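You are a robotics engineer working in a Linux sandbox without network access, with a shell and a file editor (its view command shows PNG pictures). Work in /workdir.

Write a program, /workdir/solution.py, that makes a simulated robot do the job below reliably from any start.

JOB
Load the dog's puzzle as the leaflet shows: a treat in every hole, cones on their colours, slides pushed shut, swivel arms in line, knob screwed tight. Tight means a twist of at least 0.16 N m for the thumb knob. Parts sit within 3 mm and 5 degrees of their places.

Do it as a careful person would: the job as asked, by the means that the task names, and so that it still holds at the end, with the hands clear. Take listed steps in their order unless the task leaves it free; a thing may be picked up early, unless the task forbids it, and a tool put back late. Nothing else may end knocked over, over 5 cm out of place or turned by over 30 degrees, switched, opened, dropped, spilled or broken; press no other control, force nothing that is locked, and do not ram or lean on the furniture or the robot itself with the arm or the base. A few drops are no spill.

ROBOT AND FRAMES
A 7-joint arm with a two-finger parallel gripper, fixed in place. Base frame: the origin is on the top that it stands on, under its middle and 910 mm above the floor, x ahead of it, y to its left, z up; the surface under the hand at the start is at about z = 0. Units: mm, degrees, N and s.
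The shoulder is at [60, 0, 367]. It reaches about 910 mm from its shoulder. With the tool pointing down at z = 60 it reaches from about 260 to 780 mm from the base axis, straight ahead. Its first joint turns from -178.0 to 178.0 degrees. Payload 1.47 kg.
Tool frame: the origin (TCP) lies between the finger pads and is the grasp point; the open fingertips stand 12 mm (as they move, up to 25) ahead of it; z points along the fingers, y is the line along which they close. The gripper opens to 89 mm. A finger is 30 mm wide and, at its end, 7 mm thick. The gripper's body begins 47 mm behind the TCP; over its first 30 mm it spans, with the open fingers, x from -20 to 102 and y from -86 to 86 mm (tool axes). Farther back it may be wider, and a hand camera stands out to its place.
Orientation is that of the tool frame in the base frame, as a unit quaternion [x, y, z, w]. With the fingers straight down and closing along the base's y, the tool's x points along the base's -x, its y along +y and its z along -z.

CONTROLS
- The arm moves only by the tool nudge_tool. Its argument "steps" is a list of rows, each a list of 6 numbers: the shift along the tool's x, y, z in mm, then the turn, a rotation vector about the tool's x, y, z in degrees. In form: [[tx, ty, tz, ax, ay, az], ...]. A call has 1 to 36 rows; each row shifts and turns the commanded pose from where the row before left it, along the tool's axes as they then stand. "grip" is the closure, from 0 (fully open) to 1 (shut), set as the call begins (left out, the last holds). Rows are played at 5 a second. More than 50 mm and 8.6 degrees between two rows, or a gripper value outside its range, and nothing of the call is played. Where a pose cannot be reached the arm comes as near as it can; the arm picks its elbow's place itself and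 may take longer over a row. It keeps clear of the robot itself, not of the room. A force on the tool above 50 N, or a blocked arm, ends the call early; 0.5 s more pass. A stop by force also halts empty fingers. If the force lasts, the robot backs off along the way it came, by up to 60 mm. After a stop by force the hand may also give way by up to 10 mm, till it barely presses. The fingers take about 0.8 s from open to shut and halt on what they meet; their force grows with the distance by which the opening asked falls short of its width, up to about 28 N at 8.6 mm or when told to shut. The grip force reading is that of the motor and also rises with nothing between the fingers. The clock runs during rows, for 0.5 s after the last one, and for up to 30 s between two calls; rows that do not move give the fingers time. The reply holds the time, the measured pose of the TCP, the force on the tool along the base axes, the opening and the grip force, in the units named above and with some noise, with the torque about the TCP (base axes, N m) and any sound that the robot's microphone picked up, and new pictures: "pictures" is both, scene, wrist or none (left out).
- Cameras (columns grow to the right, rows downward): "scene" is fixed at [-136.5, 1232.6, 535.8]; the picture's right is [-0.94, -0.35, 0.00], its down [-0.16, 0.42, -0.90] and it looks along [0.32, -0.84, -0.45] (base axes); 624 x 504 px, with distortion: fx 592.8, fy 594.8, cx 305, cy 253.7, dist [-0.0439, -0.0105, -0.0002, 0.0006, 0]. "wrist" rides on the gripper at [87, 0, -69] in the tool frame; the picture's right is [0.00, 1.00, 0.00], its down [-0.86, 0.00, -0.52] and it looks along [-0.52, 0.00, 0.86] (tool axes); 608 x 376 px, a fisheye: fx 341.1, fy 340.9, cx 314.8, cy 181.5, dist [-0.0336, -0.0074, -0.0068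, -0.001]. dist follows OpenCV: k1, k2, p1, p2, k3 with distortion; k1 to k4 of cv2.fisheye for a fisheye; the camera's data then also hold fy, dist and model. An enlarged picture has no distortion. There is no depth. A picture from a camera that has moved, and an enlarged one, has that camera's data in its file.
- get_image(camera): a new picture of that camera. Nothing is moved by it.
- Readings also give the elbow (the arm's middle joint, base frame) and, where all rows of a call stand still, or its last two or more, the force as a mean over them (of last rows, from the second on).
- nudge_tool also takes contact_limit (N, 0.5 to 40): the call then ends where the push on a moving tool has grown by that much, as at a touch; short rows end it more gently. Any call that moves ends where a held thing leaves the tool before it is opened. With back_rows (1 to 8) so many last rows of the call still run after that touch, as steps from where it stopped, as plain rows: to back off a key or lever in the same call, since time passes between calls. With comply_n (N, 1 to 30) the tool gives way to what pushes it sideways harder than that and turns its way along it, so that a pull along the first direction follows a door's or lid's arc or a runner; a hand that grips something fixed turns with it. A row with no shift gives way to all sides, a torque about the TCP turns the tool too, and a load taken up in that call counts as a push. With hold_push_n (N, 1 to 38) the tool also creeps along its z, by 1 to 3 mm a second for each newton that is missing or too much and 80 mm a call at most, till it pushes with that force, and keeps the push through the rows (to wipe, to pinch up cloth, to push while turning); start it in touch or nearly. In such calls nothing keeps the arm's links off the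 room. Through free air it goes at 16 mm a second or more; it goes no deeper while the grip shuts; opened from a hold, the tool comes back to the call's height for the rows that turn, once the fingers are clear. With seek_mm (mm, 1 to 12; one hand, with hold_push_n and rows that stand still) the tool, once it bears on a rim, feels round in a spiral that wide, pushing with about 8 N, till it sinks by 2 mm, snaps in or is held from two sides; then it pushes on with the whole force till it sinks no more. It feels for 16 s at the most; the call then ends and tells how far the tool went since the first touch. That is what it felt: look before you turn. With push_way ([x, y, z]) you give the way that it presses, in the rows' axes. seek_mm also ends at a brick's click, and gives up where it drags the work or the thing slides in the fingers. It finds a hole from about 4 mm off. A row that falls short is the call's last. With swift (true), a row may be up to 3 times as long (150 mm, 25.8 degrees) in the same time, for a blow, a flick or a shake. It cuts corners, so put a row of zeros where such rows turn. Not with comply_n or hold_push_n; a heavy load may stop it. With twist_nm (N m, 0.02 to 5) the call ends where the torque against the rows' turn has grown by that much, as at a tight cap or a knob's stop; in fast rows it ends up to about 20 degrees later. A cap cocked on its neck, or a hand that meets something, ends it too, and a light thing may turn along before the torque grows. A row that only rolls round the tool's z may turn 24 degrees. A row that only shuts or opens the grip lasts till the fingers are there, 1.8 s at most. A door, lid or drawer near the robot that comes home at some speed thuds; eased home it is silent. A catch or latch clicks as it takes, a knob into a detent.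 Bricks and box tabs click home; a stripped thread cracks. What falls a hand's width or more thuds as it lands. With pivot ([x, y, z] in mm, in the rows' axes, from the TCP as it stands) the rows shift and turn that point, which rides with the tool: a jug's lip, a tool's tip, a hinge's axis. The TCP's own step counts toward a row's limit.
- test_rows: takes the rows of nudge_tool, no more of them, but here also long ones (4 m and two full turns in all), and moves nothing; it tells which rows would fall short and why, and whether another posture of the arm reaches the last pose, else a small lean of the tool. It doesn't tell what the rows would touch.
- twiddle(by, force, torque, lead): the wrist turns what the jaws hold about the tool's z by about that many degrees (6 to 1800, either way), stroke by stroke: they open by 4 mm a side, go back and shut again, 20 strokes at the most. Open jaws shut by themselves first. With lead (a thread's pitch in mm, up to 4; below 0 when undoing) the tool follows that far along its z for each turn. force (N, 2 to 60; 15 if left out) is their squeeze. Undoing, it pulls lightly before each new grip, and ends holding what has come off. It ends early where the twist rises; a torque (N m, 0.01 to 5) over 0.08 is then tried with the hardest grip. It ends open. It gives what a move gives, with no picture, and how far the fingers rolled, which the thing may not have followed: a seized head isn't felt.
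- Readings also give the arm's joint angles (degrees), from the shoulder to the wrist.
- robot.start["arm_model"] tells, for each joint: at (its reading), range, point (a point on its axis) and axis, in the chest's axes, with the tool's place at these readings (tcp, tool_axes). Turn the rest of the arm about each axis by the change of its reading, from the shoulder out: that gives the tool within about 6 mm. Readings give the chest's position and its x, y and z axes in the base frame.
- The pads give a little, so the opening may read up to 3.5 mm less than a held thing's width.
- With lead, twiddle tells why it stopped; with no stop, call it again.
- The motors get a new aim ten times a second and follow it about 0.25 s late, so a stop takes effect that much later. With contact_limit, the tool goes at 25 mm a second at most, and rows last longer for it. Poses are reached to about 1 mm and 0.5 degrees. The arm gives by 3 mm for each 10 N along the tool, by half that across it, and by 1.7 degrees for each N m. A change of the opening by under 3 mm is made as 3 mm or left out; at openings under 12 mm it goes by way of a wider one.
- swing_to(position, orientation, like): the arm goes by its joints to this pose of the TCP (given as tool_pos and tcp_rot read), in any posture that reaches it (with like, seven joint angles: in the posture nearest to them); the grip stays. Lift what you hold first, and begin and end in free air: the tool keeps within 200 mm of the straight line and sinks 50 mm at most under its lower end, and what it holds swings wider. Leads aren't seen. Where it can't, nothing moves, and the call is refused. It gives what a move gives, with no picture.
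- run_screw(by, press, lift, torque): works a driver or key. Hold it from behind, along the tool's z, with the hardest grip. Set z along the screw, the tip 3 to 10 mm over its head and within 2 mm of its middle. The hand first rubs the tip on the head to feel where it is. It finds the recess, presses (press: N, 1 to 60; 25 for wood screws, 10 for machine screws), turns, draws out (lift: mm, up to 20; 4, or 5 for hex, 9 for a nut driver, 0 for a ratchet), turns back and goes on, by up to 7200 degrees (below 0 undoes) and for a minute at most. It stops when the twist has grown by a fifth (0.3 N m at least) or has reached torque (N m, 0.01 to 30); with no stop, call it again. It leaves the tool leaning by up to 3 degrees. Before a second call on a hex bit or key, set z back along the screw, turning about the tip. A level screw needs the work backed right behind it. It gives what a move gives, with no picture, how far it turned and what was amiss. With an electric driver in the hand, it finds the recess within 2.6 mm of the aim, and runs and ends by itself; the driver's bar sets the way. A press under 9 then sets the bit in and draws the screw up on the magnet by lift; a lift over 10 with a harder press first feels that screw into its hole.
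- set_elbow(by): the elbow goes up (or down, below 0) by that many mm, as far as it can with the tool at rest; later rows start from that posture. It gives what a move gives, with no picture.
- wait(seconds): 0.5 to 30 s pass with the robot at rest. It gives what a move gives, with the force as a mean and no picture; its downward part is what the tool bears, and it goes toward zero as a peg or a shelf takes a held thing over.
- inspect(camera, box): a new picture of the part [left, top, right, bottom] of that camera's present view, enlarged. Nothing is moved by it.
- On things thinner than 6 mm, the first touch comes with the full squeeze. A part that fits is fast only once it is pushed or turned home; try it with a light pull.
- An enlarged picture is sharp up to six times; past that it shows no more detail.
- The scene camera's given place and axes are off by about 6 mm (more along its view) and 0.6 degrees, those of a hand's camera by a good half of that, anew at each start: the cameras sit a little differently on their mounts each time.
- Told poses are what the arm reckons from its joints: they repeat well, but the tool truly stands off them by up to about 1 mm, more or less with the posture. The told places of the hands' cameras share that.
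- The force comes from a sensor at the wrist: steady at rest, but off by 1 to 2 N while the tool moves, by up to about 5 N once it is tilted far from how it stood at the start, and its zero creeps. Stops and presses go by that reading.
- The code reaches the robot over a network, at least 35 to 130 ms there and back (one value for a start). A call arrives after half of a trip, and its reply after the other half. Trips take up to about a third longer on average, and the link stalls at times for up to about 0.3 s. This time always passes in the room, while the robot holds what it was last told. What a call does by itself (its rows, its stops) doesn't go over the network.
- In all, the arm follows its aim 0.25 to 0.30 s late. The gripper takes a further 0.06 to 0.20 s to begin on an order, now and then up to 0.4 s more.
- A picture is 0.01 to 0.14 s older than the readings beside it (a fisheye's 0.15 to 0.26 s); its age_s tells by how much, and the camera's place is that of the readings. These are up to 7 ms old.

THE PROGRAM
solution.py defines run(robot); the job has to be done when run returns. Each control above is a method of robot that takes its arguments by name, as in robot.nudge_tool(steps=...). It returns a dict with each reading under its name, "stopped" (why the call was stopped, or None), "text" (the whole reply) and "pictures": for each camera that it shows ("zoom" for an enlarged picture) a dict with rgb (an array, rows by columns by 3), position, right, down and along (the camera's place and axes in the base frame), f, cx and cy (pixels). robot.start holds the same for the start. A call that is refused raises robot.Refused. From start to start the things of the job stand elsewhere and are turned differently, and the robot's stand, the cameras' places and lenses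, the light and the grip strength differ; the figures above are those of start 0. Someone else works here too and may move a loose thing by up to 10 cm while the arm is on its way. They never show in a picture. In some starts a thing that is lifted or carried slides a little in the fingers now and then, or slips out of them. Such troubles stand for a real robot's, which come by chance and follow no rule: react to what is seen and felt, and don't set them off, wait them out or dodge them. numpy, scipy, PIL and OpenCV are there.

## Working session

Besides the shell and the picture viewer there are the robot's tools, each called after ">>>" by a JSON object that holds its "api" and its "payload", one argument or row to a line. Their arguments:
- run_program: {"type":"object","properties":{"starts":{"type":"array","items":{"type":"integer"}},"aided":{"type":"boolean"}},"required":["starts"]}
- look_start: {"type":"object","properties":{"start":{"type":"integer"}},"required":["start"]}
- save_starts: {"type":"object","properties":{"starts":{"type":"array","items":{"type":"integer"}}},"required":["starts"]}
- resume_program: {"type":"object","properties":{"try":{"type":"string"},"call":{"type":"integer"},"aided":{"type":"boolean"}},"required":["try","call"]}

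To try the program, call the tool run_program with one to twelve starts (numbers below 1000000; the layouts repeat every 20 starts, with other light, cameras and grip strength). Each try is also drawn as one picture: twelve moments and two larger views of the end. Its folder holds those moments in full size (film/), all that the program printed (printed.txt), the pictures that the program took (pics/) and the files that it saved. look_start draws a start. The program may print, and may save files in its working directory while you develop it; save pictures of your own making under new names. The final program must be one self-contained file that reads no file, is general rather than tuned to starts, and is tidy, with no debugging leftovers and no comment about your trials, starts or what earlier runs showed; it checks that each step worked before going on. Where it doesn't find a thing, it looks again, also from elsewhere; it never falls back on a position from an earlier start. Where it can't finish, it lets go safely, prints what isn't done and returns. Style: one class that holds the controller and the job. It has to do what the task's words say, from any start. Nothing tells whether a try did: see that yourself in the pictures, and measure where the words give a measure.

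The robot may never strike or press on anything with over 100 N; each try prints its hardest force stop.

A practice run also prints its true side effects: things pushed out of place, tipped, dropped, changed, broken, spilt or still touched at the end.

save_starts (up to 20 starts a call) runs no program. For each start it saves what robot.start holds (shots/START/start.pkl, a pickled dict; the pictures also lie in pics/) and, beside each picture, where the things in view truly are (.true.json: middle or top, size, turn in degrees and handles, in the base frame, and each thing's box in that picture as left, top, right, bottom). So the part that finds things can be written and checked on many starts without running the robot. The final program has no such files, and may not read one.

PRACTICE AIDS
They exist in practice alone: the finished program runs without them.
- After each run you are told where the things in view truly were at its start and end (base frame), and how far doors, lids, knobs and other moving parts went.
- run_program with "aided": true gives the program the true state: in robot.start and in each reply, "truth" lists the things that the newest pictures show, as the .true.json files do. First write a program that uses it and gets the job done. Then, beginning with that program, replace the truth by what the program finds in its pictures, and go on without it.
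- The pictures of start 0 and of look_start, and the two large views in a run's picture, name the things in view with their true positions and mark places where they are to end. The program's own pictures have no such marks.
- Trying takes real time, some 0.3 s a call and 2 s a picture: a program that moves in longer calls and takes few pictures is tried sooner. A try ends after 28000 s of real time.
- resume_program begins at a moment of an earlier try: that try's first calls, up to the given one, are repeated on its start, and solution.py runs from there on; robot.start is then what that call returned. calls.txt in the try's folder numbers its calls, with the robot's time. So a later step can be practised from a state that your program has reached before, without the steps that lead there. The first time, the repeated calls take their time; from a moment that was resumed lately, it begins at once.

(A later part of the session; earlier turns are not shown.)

```bash
cd /workdir && cat src/b_see.py
```

```text
    # ---------------------------------------------------------------- pictures

    def eye(self, view):
        """The camera's pose for a picture, with the calibration applied."""
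        return view.tool @ self.hand_eye @ view.mount

    def project(self, view, points):
        eye = self.eye(view)
        local = (points - eye[:3, 3]) @ eye[:3, :3]
        if view.fisheye is None:
            scale = 1 / np.maximum(local[..., 2], 1e-3)
        else:
            off_axis = np.hypot(local[..., 0], local[..., 1]) + 1e-9
            angle = np.arctan2(off_axis, local[..., 2])
            scale = angle * np.polyval(view.fisheye, np.minimum(angle, 1.15) ** 2) / off_axis
        return (view.centre + view.focal * scale[..., None] * local[..., :2]).astype(np.float32)

    def record(self, picture):
        """Keeps a picture together with the state of the hand that took it."""
        camera = shift(*picture['position'])
        camera[:3, :3] = np.c_[picture['right'], picture['down'], picture['along']]
        camera[:3, :3] = Rotation.from_matrix(camera[:3, :3]).as_matrix()
        fisheye = picture.get('model') == 'fisheye'
        tool = self.tool()
        hand = [(tool, body) for body in self.fingers(self.state['gripper_width']) + PALM[:1]]
        if self.held:
            hand += [(tool @ self.held.offset, body) for body in PARTS[self.held.kind].solids]
        return Record(rgb=picture['rgb'], tool=tool, mount=np.linalg.inv(tool) @ camera,
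                      hand=hand, blurs={}, masks=None,
                      centre=np.array([picture['cx'], picture['cy']]),
                      focal=np.array([picture['f'], picture.get('fy', picture['f'])]),
                      fisheye=np.r_[picture['dist'][3::-1], 1] if fisheye else None)

    def settle(self):
        """Lets the arm come to rest; a picture is older than the readings beside it."""
        if self.state is not self.at_rest:
            self.state = self.at_rest = self.robot.wait(seconds=0.6)

    def photo(self):
        self.settle()
        return self.record(self.robot.get_image(camera='wrist')['pictures']['wrist'])

    def close_up(self, points, margin):
        """An enlarged picture of the given points, or the whole view if they are outside it."""
        self.settle()
        self.lens.tool = self.tool()
        pixels = self.project(self.lens, points)
        pad = margin * self.lens.focal[0] / norm(points.mean(0) - self.eye(self.lens)[:3, 3])
        middle = (pixels.min(0) + pixels.max(0)) / 2
        half = max(np.ptp(pixels, axis=0).max() / 2 + pad, 45)
        low = np.maximum(middle - half, 0)
        high = np.minimum(middle + half, self.lens.rgb.shape[1::-1])
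        if min(high - low) < 40:
            return self.photo()
        box = [int(edge) for edge in (*low, *high)]
        return self.record(self.robot.inspect(camera='wrist', box=box)['pictures']['zoom'])

    def silhouette(self, view, bodies, grow=0):
        """The pixels that placed convex bodies cover."""
        mask = np.zeros(view.rgb.shape[:2], np.uint8)
        eye = self.eye(view)
        for pose, body in bodies:
            points = carry(pose, body.edges[:, :3])
            points = points[unit(points - eye[:3, 3]) @ eye[:3, 2] > 0.2]
            if len(points) > 2:
                hull = cv2.convexHull(self.project(view, points).round().astype(np.int32))
                cv2.fillConvexPoly(mask, hull, 1)
        return cv2.dilate(mask, self.disc(grow)) > 0

    @staticmethod
    def disc(radius):
        return cv2.getStructuringElement(cv2.MORPH_ELLIPSE, (2 * radius + 1, 2 * radius + 1))

    def colours(self, view):
        """How much each pixel of a wide picture looks like each material, from 0 to 1.

        Red minus blue in linear light is the main cue, since glare leaves it unchanged.
        """
        if view.masks is None:
            light = (cv2.GaussianBlur(view.rgb.astype(np.float32), (0, 0), 0.8) / 255) ** 2.2
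            red, green, blue = np.moveaxis(light * self.balance + 2e-4, 2, 0)
            hue = (green - blue) / np.maximum(red - blue, 1e-4)
            reddish = (hue > 0) & (hue < 0.42) & (red > 1.35 * green)
            plain = reddish & (red < 0.2) & (red > 0.008)
            if plain.mean() > 0.08:
                self.counter_warmth = np.median((red - blue)[plain])
            warmth, bright = (red - blue) / self.counter_warmth, green / self.counter_warmth
            grey = (red < 1.3 * green) & (green < 1.3 * red) & (green < 1.7 * blue)
            view.masks = {
                'red': (red > 6.5 * green) & (hue < 0.08) & (warmth > 1.5),
                'yellow': (green > 6 * blue) & (hue > 0.4) & (red > green) & (warmth > 3),
                'green': (green > 2.1 * red) & (green > 1.5 * blue),
                'blue': (blue > 2.2 * green) & (green > 1.8 * red),
                'brown': (reddish & (hue > 0.08)) * np.float16(np.clip((warmth - 1.2) / 1.3, 0, 1)),
                'white': grey & (bright > 4.5),
                'black': (abs(warmth) < 0.4) & (bright < 1.1) & (red < 1.6 * green),
                'wood': (hue > 0.38) & (hue < 0.72) & (red > 2.1 * blue) & (warmth > 3),
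                'mat': (green > 1.15 * red) & (abs(blue / green - 1.4) < 0.55) & (warmth < -0.1),
                'counter': reddish & (warmth < 2.5),
            }
            surface = (view.masks['counter'] | view.masks['mat']).astype(np.uint8)
            labels, _ = ndimage.label(cv2.morphologyEx(surface, cv2.MORPH_CLOSE, self.disc(1)))
            area = np.bincount(labels.ravel())[labels]
            view.surface = view.masks['counter'] & (area > 8000) | view.masks['mat'] & (area > 100)
            stand = self.silhouette(view, [(np.eye(4), body) for body in STAND + [PLATE]], 1)
            view.usable = ~self.silhouette(view, view.hand, 8) & ~stand & (view.rgb.max(2) > 0)
        return view.masks

    # ---------------------------------------------------------------- fitting models

    @staticmethod
    def hidden(points, eye, bodies):
        """Which points lie behind one of the placed convex bodies."""
        behind = np.zeros(len(points), bool)
        for pose, body in bodies:
            normals = body.normals @ pose[:3, :3].T
            depth = body.offsets - 0.3 - (points - pose[:3, 3]) @ normals.T
            rate = (eye - points) @ normals.T + 1e-9
            enter = np.where(rate < 0, depth / rate, 0).max(1)
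            behind |= np.maximum(enter, 0) < np.where(rate > 0, depth / rate, 1).min(1)
        return behind

    def outline(self, model, pose, view, cover):
        """The model's edge points that a picture shows, as rows in the model's frame."""
        eye = self.eye(view)[:3, 3]
        edges = model.edges
        toward = unit(carry(np.linalg.inv(pose), eye[None]) - edges[:, :3])
        left, right = (toward * edges[:, 6:9]).sum(1), (toward * edges[:, 9:12]).sum(1)
        # A crease beside a face that is seen edge-on can't be told from the outline behind it.
        crease = (np.minimum(left, right) > GRAZING) & (edges[:, 13] > 0)
        edges = edges[(left * right < 0) | crease]
        points = carry(pose, edges[:, :3])
        pixels = self.project(view, points)
        inside = ((pixels > 4) & (pixels < np.array(view.rgb.shape[1::-1]) - 5)).all(1)
        own = [(pose, body) for body in model.solids] if len(model.solids) > 1 else []
        robot = view.hand + [(np.eye(4), PLATE)]
        return edges[inside][~self.hidden(points[inside], eye, own + robot + list(cover))]

    def likeness(self, kind, pose, view, cover):
        """1 if a picture shows a part's colour inside its outline (less if it is dark), else 0."""
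        model = PARTS[kind]
        points = self.outline(model, pose, view, cover)[:, :3]
        points = carry(pose, points - (points - model.middle) * [0.25, 0.25, 0.05])
        points = points[~self.hidden(points, self.eye(view)[:3, 3], view.hand + cover)]
        if len(points) < 4:
            return 1.0
        seen = cv2.remap(self.blurred(view, 3)[0], self.project(view, points)[None], None,
                         cv2.INTER_LINEAR)[0]
        colour = (np.median(seen, 0) / 255) ** 2.2 * self.balance
        return (colour @ TINTS[kind] > 0) * (0.85 if colour.max() < 0.025 else 1.0)

    @staticmethod
    def blurred(view, level):
        """A picture blurred by some half octaves, and the size of the steps in its grain."""
        if level not in view.blurs:
            width = 0.7 * 2 ** (level / 2)
            image = cv2.GaussianBlur(view.rgb + np.float32(2), (0, 0), width)
            span = max(round(2 * width), 1)
            root = np.sqrt(image[::span, ::span])
            view.blurs[level] = image, np.quantile(norm(np.diff(root, axis=0)), 0.3)
        return view.blurs[level]

    def find_edges(self, view, pose, edges, reach):
        """Seeks a colour step across each edge point, within reach mm."""
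        points = carry(pose, edges[:, :3])
        sight = points - self.eye(view)[:3, 3]
        run = edges[:, 12:13] * edges[:, 3:6] @ pose[:3, :3].T
        across = np.cross(unit(sight), run)
        length = norm(across)
        across = unit(across)
        pixel = norm(sight).mean() / view.focal[0]
        stride = max(reach / 7, 0.4 * pixel, 0.08)
        blur = max(0, int(round(2 * np.log2(stride / pixel))) + 1)
        image, grain = self.blurred(view, blur)
        ticks = np.arange(-9, 10) * stride
        probes = points[:, None] + ticks[:, None] * across[:, None]
        profile = np.mean([cv2.remap(image, self.project(view, probes + side * run[:, None]), None,
                                     cv2.INTER_LINEAR, borderMode=cv2.BORDER_REPLICATE)
                           for side in (-0.33, 0, 0.33)], 0)
        profile /= 2 * np.sqrt(profile.mean(1, keepdims=True))     # so that dark edges count too
        change = norm(profile[:, 2:] - profile[:, :-2])
        summit = (change[:, 1:-1] >= change[:, :-2]) & (change[:, 1:-1] > change[:, 2:])
        merit = summit * np.sqrt(change[:, 1:-1]) * np.exp(-(np.arange(-7, 8) / 6.5) ** 2)
        row, best = np.arange(len(points)), merit.argmax(1)
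        before, peak, after = change[row, best], change[row, best + 1], change[row, best + 2]
        fraction = 0.5 * (before - after) / np.minimum(before - 2 * peak + after, -1e-6)
        offset = ticks[best + 2] + stride * np.clip(fraction, -0.5, 0.5)
        trust = summit[row, best] * np.clip((peak - 0.04 - 2 * grain) / (0.1 + 2 * grain), 0, 1)
        return Record(points=points, sight=sight, across=across, offset=offset, trust=trust,
                      length=length, stride=stride, pixel=pixel)

    def fit(self, model, pose, views, reaches=(5, 3, 2, 1.2, 0.8), slack=(9,) * 6, cover=(),
            axes=np.eye(3), calibrate=False):
        """Moves a model until its edges lie on those in the pictures.

        slack is how far the pose may stray, in shifts along and turns about the given axes.
        Each of several pictures may drift a little, as the arm's told poses do.
        Returns the pose and the share of the model's visible edges that were found.
        """
        start, drifts = pose, np.zeros((len(views), 3))
        basis = np.kron(np.eye(2), axes)
        stiffness = np.diag(np.r_[np.zeros(6), ([1 / 64] * 3 + [1] * 3) if calibrate else [1e9] * 6,
                                  np.full(drifts.size, 2 if len(views) > 1 else 1e9)])
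        stiffness[:6, :6] = basis @ np.diag(1 / np.square(slack)) @ basis.T
        for reach in (*reaches, None):
            hits, slopes = [], []
            for index, (view, drift) in enumerate(zip(views, drifts)):
                placed = shift(*drift) @ pose
                edges = self.outline(model, placed, view, cover)
                if len(edges) > 5:
                    hit = self.find_edges(view, placed, edges, reach or 1.5)
                    lever = np.radians(np.cross(hit.points - pose[:3, 3], hit.across))
                    swivel = np.radians(np.cross(hit.points - view.tool[:3, 3], hit.across))
                    hits.append(hit)
                    slopes.append(np.c_[hit.across, lever, -hit.across @ view.tool[:3, :3],
                                        -swivel @ view.tool[:3, :3],
                                        np.kron(np.eye(len(views))[index], hit.across)])
            if not hits:
                return pose, 0.0
            offset, trust, length, stride, pixel = (
                np.concatenate([getattr(hit, name) + 0 * hit.offset for hit in hits])
                for name in ('offset', 'trust', 'length', 'stride', 'pixel'))
            if reach is None:
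                found = (length * trust)[abs(offset) < 0.35 + 0.45 * pixel].sum()
                return pose, found / max(length.sum(), LEAST_OUTLINE * len(hits))
            slopes = np.vstack(slopes)
            strayed = np.r_[gap(start, pose), gap(np.eye(4), self.hand_eye) * calibrate,
                            drifts.ravel()]
            change = np.zeros(len(strayed))
            for loose in (6, 3, 2, 1.5):
                miss = (offset - slopes @ change) / (loose * stride)
                weight = trust * length / 4 / (1 + miss ** 2) ** 2 / (0.04 + 4 * stride ** 2)
                change = np.linalg.solve((slopes.T * weight) @ slopes + stiffness,
                                         (slopes.T * weight) @ offset - stiffness @ strayed)
            pose, drifts = moved(pose, change[:6]), drifts + change[12:].reshape(-1, 3)
            if calibrate:
                self.hand_eye = step(change[6:12]) @ self.hand_eye

    # ---------------------------------------------------------------- maps from above

    @staticmethod
    def grid(pitch, z=0.0):
        """The points of a map of the workspace, rows along x and columns along y."""
        x, y = (corner + np.arange(0, size, pitch) for corner, size in zip(MAP_CORNER, MAP_SIZE))
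        return np.stack(np.broadcast_arrays(*map(np.float32, (x[:, None], y, z))), -1)

    def from_above(self, views, layers, z, pitch=2):
        """Blends picture masks at some height over the map, trusting steep views most.

        layers(view) gives the masks and the pixels that count. Returns the maps and their weight.
        """
        points, sums = self.grid(pitch, z), {}
        for view in views:
            masks, valid = layers(view)
            masks = [(mask * valid).astype(np.float32) for mask in (True, *masks)]
            eye = self.eye(view)[:3, 3]
            span = (eye[:2, None] + np.array([-1.2, 1.2]) * eye[2] - MAP_CORNER[:, None]) / pitch
            window = tuple(slice(max(int(low), 0), max(int(high), 1)) for low, high in span)
            pixels = self.project(view, points[window])
            steepness = unit(eye - points[window])[..., 2] ** 8
            for index, mask in enumerate(masks):
                total = sums.setdefault(index, np.zeros(points.shape[:2], np.float32))
                total[window] += steepness * cv2.remap(mask, pixels, None, cv2.INTER_LINEAR)
        weight, *totals = sums.values()
        return np.array(totals) / (weight + 0.004), weight

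    def footprint(self, model, pose, size, corner, pitch, grow=0):
        """The cells of a map that lie under a placed model, widened by grow mm."""
        cells = (carry(pose, model.corners)[:, :2] - corner) / pitch
        mask = np.zeros(size, np.uint8)
        cv2.fillConvexPoly(mask, cv2.convexHull((8 * cells[:, ::-1]).astype(np.int32)), 1, shift=3)
        return cv2.dilate(mask, self.disc(int(round(grow / pitch)))) > 0

    @staticmethod
    def contours(channels, faint):
        """A map's edges as unit vectors of twice their angle, shorter for steps under faint."""
        along, across = (np.gradient(channels, axis=axis) for axis in (1, 2))
        vectors = np.array([along ** 2 - across ** 2, 2 * along * across]).sum(1)
        return vectors / ((along ** 2 + across ** 2).sum(0) + faint ** 2)

    def matches(self, tint, picture, model, pitch, least):
        """Yields the level poses where maps show the model's colour and outline, best first."""
        half = int((norm(model.corners[:, :2]).max() + 12) / pitch)
        patch = (2 * half + 1,) * 2, -half * pitch, pitch
        rows, columns = np.nonzero(tint > 0.3)
        if len(rows) == 0:
            return
        window = np.s_[max(rows.min() - half, 0):rows.max() + half,
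                       max(columns.min() - half, 0):columns.max() + half]
        contours = self.contours(picture[:, window[0], window[1]], 0.3)

        def overlap(layer, kernel):
            return cv2.filter2D(layer, -1, kernel, borderType=cv2.BORDER_CONSTANT)

        best, best_yaw = np.zeros((2,) + tint.shape, np.float32)
        for yaw in [0] if model.round else np.arange(0, 180, 360 / half / 2):
            inner, near, far = (self.footprint(model, turn(Z, yaw), *patch, grow)
                                for grow in (0, 3, 10))
            inside, around = (overlap(tint[window], cells / cells.sum())
                              for cells in (inner, far & ~near))
            rim = self.contours(cv2.GaussianBlur(inner * 1.0, (0, 0), 0.6)[None], 0.4)
            outlined = sum(map(overlap, contours, rim / np.hypot(*rim).sum()))
            response = (inside - 0.9 * around) / 2 + outlined * np.clip(3 * inside, 0, 1)
            best_yaw[window][response > best[window]] = yaw
            best[window] = np.maximum(best[window], response)
        while best.max() > least:
            cell = np.unravel_index(best.argmax(), best.shape)
            pose = shift(*MAP_CORNER + pitch * np.array(cell)) @ turn(Z, best_yaw[cell])
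            yield pose, best[cell]
            best[self.footprint(model, pose, best.shape, MAP_CORNER, pitch, 8)] = 0

    def usable(self, view, points):
        """Which points lie in a wide picture, and not behind the robot."""
        pixels = self.project(view, points)[None]
        return cv2.remap(view.usable.astype(np.uint8), pixels, None, cv2.INTER_NEAREST)[0] > 0

    def sample(self, views, points):
        """The median colour, in linear light, that pictures show at some points."""
        colours = []
        for view in views:
            seen = cv2.remap(view.rgb, self.project(view, points)[None], None, cv2.INTER_LINEAR)
            colours.append(seen[0, self.usable(view, points)])
        return (np.median(np.vstack(colours + [np.full((1, 3), 128)]), 0) / 255) ** 2.2

    def spot_base(self, views):
        """The rough pose of the base in wide pictures, or None."""
        (wood,), _ = self.from_above(
            views, lambda view: ([self.colours(view)['wood']], view.usable), DECK, 4)
        wood = cv2.morphologyEx(wood, cv2.MORPH_CLOSE, self.disc(9))
        for pose, _ in self.matches(wood, 3 * wood[None], BASE, 4, 0.4):
            def redness(side):
                rings = [circle(25, side * 110, y, DECK)[:, :3] for y in (-70, -5, 5, 70)]
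                red, green, _ = self.sample(views, carry(pose, np.vstack(rings)))
                return red / green
            return pose @ turn(Z, 0 if redness(-1) > redness(1) else 180)
        return None
```

```bash
cd /workdir && cat src/f_job.py
```

```text
    # ---------------------------------------------------------------- checking

    def gripping(self, model):
        """Whether the fingers press on something as wide as a part."""
        excess = self.state['gripper_width'] - model.width
        return self.state['grasp_force'] > 1.3 and -4 < excess < 2.5

    def holding(self):
        """Whether a part is still in the hand: by the feel of the grip or else by a look."""
        if self.held and not (self.gripping(PARTS[self.held.kind]) or self.see_held()):
            print(f'A part has slipped from the fingers ({self.held.kind}).')
            self.held = None
        return self.held is not None

    def see_held(self):
        """Measures where the part sits in the fingers."""
        model = PARTS[self.held.kind]
        view = self.close_up(carry(self.tool() @ self.held.offset, model.corners), 10)
        tool, view.hand = view.tool, view.hand[:-len(model.solids)]
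        pads = shift(z=self.fingertip(model.width) - 6)
        best, offset = 0.0, self.held.offset
        guesses = (0, 0), (0, 6), (12, 0), (-12, 0), (28, 3), (-28, 3), (0, -6), (0, 12)
        for play, (angle, slip) in product((1, 6), guesses):
            start = shift(z=slip) @ pads @ turn(Y, angle) @ np.linalg.inv(pads) @ offset
            pose, score = self.fit(model, tool @ start, [view], (4, 3, 2, 1.2, 0.8, 0.5),
                                   slack=(4, play, 4, play, 8, play), axes=tool[:3, :3])
            score -= 0.02 * (play - 1)      # the pads seldom let it twist
            if score > max(best, FAIR_FIT):
                best, self.held.offset = score, np.linalg.inv(tool) @ pose
            if best > GOOD_FIT:
                break
        return best > 0

    def see_base(self):
        """Measures the base's pose from where the hand is; False if it isn't where it was."""
        self.lens.tool = self.tool()
        points = carry(self.base, BASE.edges[:, :3])
        eye = self.eye(self.lens)
        ahead = unit(points - eye[:3, 3]) @ eye[:3, 2]
        view = self.close_up(points[ahead >= min(0.78, np.quantile(ahead, 0.7))], 5)
        level = shift(*self.base[:3, 3]) @ turn(Z, heading(self.base[:, 0]))
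        pose, score = self.fit(BASE, level, [view], (6, 4, 3, 2, 1.2, 0.8),
                               slack=(5, 5, 2, 0.05, 0.05, 3), cover=self.seated_bodies())
        if score > FAIR_FIT:
            self.base = pose
        return score > FAIR_FIT

    def find_base(self):
        """Finds the base anew from high above."""
        bearing = heading(self.base[:3, 3] - self.shoulder)
        views = self.sweep((bearing + side, 400, 8) for side in (-20, 0, 20))
        rough = self.spot_base(views) if views else None
        if rough is not None:
            cover = [(rough @ np.linalg.inv(self.base) @ pose, body)
                     for pose, body in self.seated_bodies()]
            pose, score = self.fit(BASE, rough, views, (10, 8, 5, 3, 2, 1.5),
                                   slack=(30, 30, 0.5, 0.05, 0.05, 10), cover=cover)
            if score > 0.8 * FAIR_FIT:
                self.base = pose
                self.redraw()

    def see_seat(self, seat):
        """The pose in which a part is seen in or on its seat, or None."""
        model, pose = PARTS[seat.kind], self.base @ seat.pose
        sunk = -1 if seat.rim == POST_TOP else min(seat.rim - seat.pose[2, 3], model.side[1]) - 1.5
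        cover = [(pose, block(-70, 70, -70, 70, -30, sunk))]
        cover += [(self.base, body) for body in BASE.solids[1:]]
        if seat.kind != 'treat':            # the models have no cups to look into
            cover += self.seated_bodies(seat)
        if any(other.kind == 'lid' for other in self.seated):
            cover.append((self.base, JOINT))
        view = self.close_up(carry(pose, model.corners), 10)
        turns = turn(Z, np.arange(0, 360, 30)) if model.round else ()
        level = [pose, *(pose @ spin @ shift(x=3) for spin in turns[::2])]
        level += [pose @ turn(Z, angle) for angle in (5, -5, 10, -10, 16, -16) if model.span]
        leaning = [pose @ spin @ shift(x=aside) @ leant(model, lean) for spin in turns
                   for lean, aside in ((20, -5), (20, 0), (40, 3), (65, 3), (90, 1), (90, 4))]
        fair = FAIR_FIT + 0.07 * (seat.kind == 'slide')     # the treat under it has a like outline
        oval = [start @ turn(Z, angle) for start in level for angle in range(0, 180, 45)
                if seat.kind == 'treat']
        best, sighted = 0.0, None
        for form, starts, sway, least in ((model, level, 2, fair), (OVAL_TREAT, oval, 2, fair),
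                                          (model, leaning, 20, GOOD_FIT)):
            for start in starts:
                found, score = self.fit(form, start, [view], (4, 3, 2, 1.2, 0.8, 0.6),
                                        slack=(4, 4, 2, sway, sway, sway + 4), cover=cover)
                score *= self.likeness(seat.kind, found, view, cover)
                if score > max(best, least):
                    best, sighted = score, found
                if best > GOOD_FIT:
                    return sighted
        return sighted

    def check(self, seat):
        """Looks at a seat, in doubt from three sides. Returns the part seen there, if any, with its
        misfit: how far it is off, where 1 is just right and infinity not seen at all."""
        model, views = PARTS[seat.kind], []
        part = Record(kind=seat.kind, pose=self.base @ seat.pose, merit=2.0, misses=0,
                      misfit=np.inf)
        play = (5.5, 4, 10) if seat.kind == 'treat' else (2.5, 2.5, 3.5)
        for look in range(3):
            stay = look == 0 and norm((self.aim - part.pose)[:2, 3]) < 70
            if not stay and not any(self.travel(pose) for pose in self.viewpoints(part, views)):
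                break
            views.append(Record(tool=self.tool(), mount=self.lens.mount))
            self.see_base()
            pose = self.see_seat(seat)
            if pose is not None:
                off = gap(self.base @ seat.pose, pose)
                swivel = tilt(pose) if model.round else norm(off[3:])
                misfit = max(np.divide((norm(off[:2]), abs(off[2]), swivel), play))
                if misfit < part.misfit:
                    part.pose, part.misfit = pose, misfit
            if part.misfit < 1:
                break
        return part

    # ---------------------------------------------------------------- handling parts

    def approach(self, goal):
        """Takes the hand to a pose near its work; notes what can't be had."""
        way = gap(self.aim, goal)
        near = norm(way[:2]) < 12 and norm(way[3:]) < 12
        arrived = self.feel(goal, force=8) if near else self.travel(goal)
        if not arrived and (self.held is None or self.gripping(PARTS[self.held.kind])):
            self.balked.append(goal)
        return arrived

    def lower(self, goal, press=0.0):
        """Feels down to a tool pose, and by press mm beyond; whether it got there."""
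        if self.aim[2, 3] - goal[2, 3] < 20 or self.feel(shift(z=12) @ goal, 4, 5):
            self.feel(shift(z=-press) @ goal, 2, 4)
        return self.tool()[2, 3] - goal[2, 3] < 2.5

    def seat_down(self, seat, entry, seek):
        """Lowers the held part into its seat; once it has entered, it may rub on the way.

        With seek, a part that lands on the rim is led round in a small spiral till it drops in.
        """
        goal, press = self.carrying(entry), {'treat': 0, 'knob': 4}.get(seat.kind, 1)
        for _ in range(4):
            goal[:2, 3] = self.aim[:2, 3]
            if self.lower(goal, press):
                return self.holding()
            outside = (self.tool() @ self.held.offset)[2, 3] > seat.rim - 4
            if not self.holding() or (outside and not seek):
                break
            if outside:
                self.state = self.robot.nudge_tool(steps=[[0.0] * 6] * 5, hold_push_n=5, seek_mm=2,
                                                   push_way=(-self.aim[2, :3]).tolist())
                self.aim, seek = self.tool(), False
                self.line(shift(z=2) @ self.aim)
        return False

    def pick(self, part, plan):
        """Grasps a part as planned and lifts it."""
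        model, hold = PARTS[part.kind], plan.spin @ plan.hold
        self.open_to(model.width + PLAY)
        hand = self.outer_points()
        entry = max((hold, hold @ shift(z=-RUN_UP)),
                    key=lambda pose: min(self.clearance(carry(part.pose @ pose, hand)), 11))
        lowest = carry(part.pose @ entry, hand)[:, 2].min()
        hover = shift(z=max(carry(part.pose, model.corners)[:, 2].max() + 22 - lowest, 0))
        if not self.approach(hover @ part.pose @ entry):
            return False
        view = self.close_up(carry(part.pose, model.corners), 12)
        pose, score = self.fit(model, part.pose, [view], (4, 3, 2, 1.2, 0.8, 0.6),
                               slack=(4, 4, 0.5, 0.1, 0.1, 0.1 if model.round else 3),
                               cover=self.neighbours(part))
        if score < FAIR_FIT:
            return False
        if not (self.approach(hover @ pose @ entry) and self.lower(pose @ hold)):
            self.balked.append(pose @ hold)
            self.line(hover @ pose @ entry, 15)
            return False
        for extra in (0, 1.2, 1.2):
            self.open_to(model.width - model.squeeze - extra)
            if self.gripping(model):
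                break
            self.open_to(model.width + PLAY)
        else:
            self.line(hover @ pose @ entry, 15)
            return False
        self.held = Record(kind=part.kind, offset=np.linalg.inv(plan.hold))
        self.loose = [other for other in self.loose if other is not part]
        self.redraw()
        if not any(self.feel(self.lift_off(), force=10) for _ in range(2)):
            self.loose.append(part)
            self.redraw()
            self.let_go()
            return False
        edges = carry(self.aim @ self.held.offset, model.edges[:, :3])
        self.rise(max(self.depth(6, edges) + 10, 35))
        return True

    def let_go(self):
        self.open_to(PARTS[self.held.kind].width + PLAY - 1)
        self.held = None
        way = self.lift_off()
        self.line([*way, shift(z=35) @ way[-1]], 15)

    def carrying(self, pose, height=None):
        """The tool pose that puts the held part in a pose, or over it with its foot at a height."""
        if height is not None:
            lowest = carry(pose, PARTS[self.held.kind].corners)[:, 2].min()
            pose = shift(z=max(height - lowest, 0.5)) @ pose
        return pose @ np.linalg.inv(self.held.offset)

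    def line_up(self, seat, entry):
        """Brings the held part over its seat, measuring both; returns its exact entry, or None."""
        low = self.carrying(entry, seat.rim + 18)
        stops = [low]
        if norm(gap(self.aim, low)[:3]) > 40:
            joints, level = self.inverse(low[None])[0][0], low[2, 3] + POST_TOP - seat.rim
            stops[:0] = [pose for pose, _ in self.above(low, joints, level)]
        for stop in stops:
            if not self.approach(stop):
                return None
            if not self.see_base():
                self.find_base()
                return None
        self.redraw()
        if not (self.holding() and self.see_held()):
            return None
        entry = self.best_put(self.target(seat))
        if entry is None or norm(gap(self.aim, self.carrying(entry))[3:]) > 6:
            return None
        return entry

    def place(self, seat):
        """Sets the held part in its seat and lets go of it; if it won't go in, it stays held."""
        offsets = [(0, 0), (0, 0), (0, 0.8), (0, -0.8), (0.9, 0), (-0.9, 0), (0, 0), (0, 0)]
        for _ in range(len(offsets) + 3):
            if not (offsets and self.holding()):
                break
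            entry = self.best_put(self.target(seat))
            if entry is None:
                break
            entry = self.line_up(seat, entry)
            if entry is None:
                continue
            entry = shift(*self.base[:3, :2] @ offsets.pop(0)) @ entry
            over = self.carrying(entry, seat.rim + 3)
            if self.approach(over):
                self.trim(over)
                if self.seat_down(seat, entry, seek=len(offsets) < 2 and seat.kind != 'treat'):
                    if seat.kind == 'knob':
                        self.tighten(seat)
                    else:
                        self.let_go()
                    if seat.kind == 'slide':
                        self.push_shut(seat, entry)
                    return
            self.line(shift(z=max(over[2, 3] - self.aim[2, 3], 0)) @ self.aim, 8)
            self.rise(15)

    def push_shut(self, seat, entry):
        """Pushes a slide along its channel from its entry, till it is seen at the end."""
        self.open_to(PLAY)
        run = carry(np.linalg.inv(self.base @ seat.pose), entry[None, :3, 3])[0, 0]
        for _ in range(4):
            home = self.base @ seat.pose @ turn(Z, 0 if run < 0 else 180)
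            hold = self.best_stroke(self.pushes(), home @ shift(x=-abs(run) - 10), home, PLAY)
            if hold is None:
                return
            start, near, beyond = home @ shift(x=np.array([-abs(run) - 6, -8, 9])) @ hold
            if self.approach(shift(z=30) @ start) and self.lower(start):
                if any(self.feel(near, 5, 8) for _ in range(2)):
                    self.feel(beyond, 1, 4)
                self.feel(shift(*-8 * home[:3, 0]) @ self.aim)
            else:
                self.balked.append(start)
            self.rise(45)
            if self.check(seat).misfit < 1:
                return

    def tighten(self, seat):
        """Screws the knob down till it takes the twist, centring the open hand between the runs."""
        model = PARTS[seat.kind]
        grip = self.base @ seat.pose @ shift(z=model.side[0] + 2 + self.fingertip(model.width))
        for angle in (360, *[720] * 7):
            self.state = self.robot.twiddle(by=angle, force=20, torque=KNOB_TWIST, lead=KNOB_LEAD)
            self.aim = self.tool()
            self.tight = 'torque asked' in (self.state['stopped'] or '')
            if self.tight:
                break
            self.feel(shift(*(grip - self.aim)[:3, 3]) @ self.aim, 2, 4)
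        self.held = None
        self.rise(45)

    def stroke(self, part, start, run, press):
        """Draws the shut fingertips along a level line past a part, pressing down with a force."""
        self.redraw(part)
        hold = self.best_stroke(self.presses(), shift(*start), shift(*start + run), 0)
        self.redraw()
        self.open_to(0)
        if hold is not None and self.approach(shift(*start + 30 * Z) @ hold):
            self.trim(self.aim)
            if self.lower(shift(*start) @ hold):
                if press:
                    way = dict(hold_push_n=press, push_way=(-self.aim[2, :3]).tolist())
                    self.state = self.robot.nudge_tool(steps=[[0.0] * 6] * 5, **way)
                    self.aim = self.tool()
                    self.line(shift(*run) @ self.aim, max(norm(run) / 30, 1), **way)
                    self.aim = self.tool()
                else:
                    self.feel(shift(*run) @ self.aim, 3, 4)
            self.rise(40)

    def drag(self, part, run):
        """Drags a part by a level shift with the fingertips on its top."""
        corners = carry(part.pose, PARTS[part.kind].corners)
        start = corners[corners[:, 2] > corners[:, 2].max() - 1.5].mean(0)
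        if norm(run) > 1:
            self.stroke(part, start + 1.5 * Z, run, 3)
            part.pose = shift(*run / 2) @ part.pose     # it may have followed, or not

    def coax(self, part, seat):
        """Helps a treat that sits askew into its hole: drags it off the rim, or tips it upright."""
        middle, axis = self.middle(part), part.pose[:3, 2]
        inward = ((self.base @ seat.pose)[:3, 3] - middle) * [1, 1, 0]
        if abs(axis[2]) > 0.85:
            self.drag(part, inward + 6 * unit(inward))
        else:
            sense = -axis[2] if abs(axis[2]) > 0.3 else axis @ inward
            way = np.sign(sense) * unit(axis * [1, 1, 0])
            top = carry(part.pose, PARTS[part.kind].corners)[:, 2].max()
            self.stroke(part, np.r_[middle[:2], top - 2.5] - 30 * way, 32 * way, 0)

    def make_room(self):
        """Draws the base out a little by its bare post, if open seats lie by the robot's stand."""
        seats = np.array([seat.pose[:3, 3] for seat in islice(leaflet(), len(self.seated), None)])
        bare = not any(seat.rim == POST_TOP for seat in self.seated)
        while bare and self.leeway >= 6 and self.clearance(carry(self.base, seats)) < 20:
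            self.redraw(BASE)
            rim = carry(self.base, SLAB.edges[SLAB.edges[:, 2] == 0, :3] + 5 * Z)
            offsets = self.slidings(rim, self.leeway)
            room = self.clearance(carry(self.base, seats) + offsets[:, None])
            cost = (norm(offsets) + abs(offsets @ self.base[:3, 0]) / 2
                    + 5 * np.maximum(35 - room, 0) + self.crowding(rim + offsets[:, None], 40))
            self.leeway -= max(self.draw_base(offsets[cost.argmin()]), 3)
            if not self.see_base():
                self.find_base()
            self.redraw()

    def draw_base(self, offset):
        """Shifts the base by its post; returns how far it went."""
        grips = shift(0, POST_Y, POST_TOP - 17) @ turn(Z, np.arange(0, 360, 15)) @ FLIP
        hold = self.best_stroke(grips, self.base, shift(*offset) @ self.base, 3 * PLAY)
        self.redraw()
        if hold is None or norm(offset) < 1:
            return 0
        self.open_to(3 * PLAY)
        if not (self.approach(shift(z=70) @ self.base @ hold) and self.see_base()):
            return 0
        grip, went = self.base @ hold, np.zeros(2)
        if self.approach(shift(z=70) @ grip) and self.lower(grip):
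            self.open_to(0)
            self.feel(shift(*offset) @ grip, 2, 30)
            self.open_to(3 * PLAY)
            went = (self.tool() - grip)[:2, 3]
            self.base = shift(*went) @ self.base
        self.rise(70)
        return norm(went)

    def set_aside(self):
        """Sets the held part down on a free spot; it is then a loose part again."""
        kind = self.held.kind
        for attempt in range(5):
            if not self.holding():
                break
            self.see_held()
            spot = self.best_put(self.spare_target(PARTS[kind], self.aim @ self.held.offset))
            if spot is None:
                break
            goal = self.carrying(spot)
            if not (self.approach(shift(z=40) @ goal) and self.holding()):
                continue
            self.see_held()
            if attempt < 2 and norm(gap(goal, self.carrying(spot))[3:]) > 6:
                continue
            goal[:3, 3] += (spot - goal @ self.held.offset)[:3, 3]
            self.lower(goal, 1.5 if kind == 'treat' else 6)
            if self.tool()[2, 3] - goal[2, 3] < 10 and self.holding():
                self.loose.append(Record(kind=kind, pose=spot, merit=2.0, misses=0))
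                self.let_go()
                self.redraw()
                return True
            self.balked.append(goal)
            self.rise(40)
        return False

    def abandon(self):
        """Lowers the held part as it is, till it touches something, and lets go of it there."""
        corners = carry(self.aim @ self.held.offset, PARTS[self.held.kind].corners)
        self.feel(shift(z=self.depth(0, corners) - 3) @ self.aim)
        self.let_go()

    # ---------------------------------------------------------------- the job

    def look_round(self, offset):
        """Surveys the counter anew and lists the loose parts."""
        self.open_to(FULL_OPENING)
        views = self.survey(offset)
        if self.base is None and not self.calibrate(views):
            self.base = None
            return False
        self.loose = [part for part in self.loose if part.merit > CREDIBLE]
        self.chart(views)
        self.take_stock(views)
        return True

    def occupies(self, part, seat):
        return self.apart(part, self.base @ seat.pose) < 20

    def fetch(self, seat):
        """A loose part for a seat, measured closely, or None; one that is in the way goes first."""
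        def urgency(part):
            on_base = self.read(self.support, self.middle(part)) > MAT_HEIGHT
            return part.merit - part.misses + on_base + 9 * self.occupies(part, seat)

        for offset in (None, 20, 10):
            if offset is not None:
                self.look_round(offset)
            for _ in range(3):
                parts = [part for part in self.likeliest(seat.kind) if part.merit > 0.6]
                if not parts:
                    break
                part = self.study(max(parts, key=urgency))
                if part is not None:
                    return part
        return None

    def bring(self, part, seat, attempt):
        """Takes a part to its seat, or nearer to that; whether it is now there or gone astray."""
        plan = self.plan(part, seat, attempt)
        if plan is None or not self.pick(part, plan):
            part.misses += 0.5
            if part.kind == 'treat' and self.occupies(part, seat):
                self.coax(part, seat)
            elif plan is None or (plan.cost > 80 and part.misses > 0.5):
                self.drag(part, self.roomier(part))
            return False
        if plan.direct:
            self.place(seat)
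        if self.holding() and self.set_aside():
            return False
        if self.holding():
            self.abandon()
        return True

    def fill(self, seat):
        """Fills one seat, beginning anew after each mishap; returns the part's misfit."""
        released = False
        for attempt in range(11):
            if released or (seat.kind == 'treat' and 'treat' in self.strays):
                part = self.check(seat)
                seen = part.misfit < np.inf
                if seen:
                    self.supersede(part)
                if part.misfit < 1 or (seen and (attempt > 6 or seat.kind in ('slide', 'knob'))):
                    return part.misfit
                self.strays.add(seat.kind)
                if seen:
                    self.loose.append(part)
                    if seat.kind == 'treat' and self.plan(part, seat, 0) is None:
                        self.coax(part, seat)
                        continue
                elif released:
                    self.look_round(0)
            self.make_room()
            if attempt and seat.kind == 'treat':
                self.straighten()
            part = self.fetch(seat)
            if part is None:
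                break
            released = self.bring(part, seat, attempt)
        return np.inf

    def align(self, seat):
        """Turns a swivel arm or the lid into line by pinching its end."""
        model = PARTS[seat.kind]
        grips = (self.base @ seat.pose @ self.spins(model) @ shift(36, 0, model.side[1] - 9) @ FLIP
                 @ shift(z=-self.fingertip(model.width)))
        grip = grips[self.arm_strain(grips).argmin()]
        self.open_to(FULL_OPENING)
        above = shift(z=POST_TOP + 30 - seat.pose[2, 3]) @ grip
        if self.approach(above):
            self.trim(above)
            if self.lower(grip):
                self.open_to(model.width - 1)
                self.open_to(model.width + 2 * PLAY)
            self.line(above, 15)

    def straighten(self):
        """Turns back what has swivelled out of line; returns the misfits of all that can swivel."""
        misfits = {}
        for seat in self.seated:
            if PARTS[seat.kind].span and self.held is None:
                misfits[seat.name] = self.check(seat).misfit
                if misfits[seat.name] > 1:
                    self.align(seat)
                    misfits[seat.name] = self.check(seat).misfit
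        return misfits

    def withdraw(self):
        """Sets down what the hand holds and takes the hand clear."""
        if self.holding() and not self.set_aside() and self.holding():
            self.abandon()
        self.sweep([(heading(self.aim[:3, 3] - self.shoulder), 440, 12)])

    def load(self):
        seats, misfits = list(leaflet()), {}
        try:
            self.line(shift(z=420 - self.aim[2, 3]) @ self.aim)
            if any(self.look_round(offset) for offset in (0, 20)):
                for seat in seats:
                    misfits[seat.name] = self.fill(seat)
                    if misfits[seat.name] == np.inf:
                        break
                    self.seated.append(seat)
                    self.redraw()
            misfits.update(self.straighten())
        except (self.robot.Refused, ValueError) as reason:
            print('The job had to stop:', reason)
        self.withdraw()
        undone = [seat.name for seat in seats
                  if misfits.get(seat.name, np.inf) > 1 or (seat.kind == 'knob' and not self.tight)]
        print('Not done: ' + ', '.join(undone) if undone else 'The puzzle is loaded.')


def run(robot):
    PuzzleLoader(robot).load()
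```

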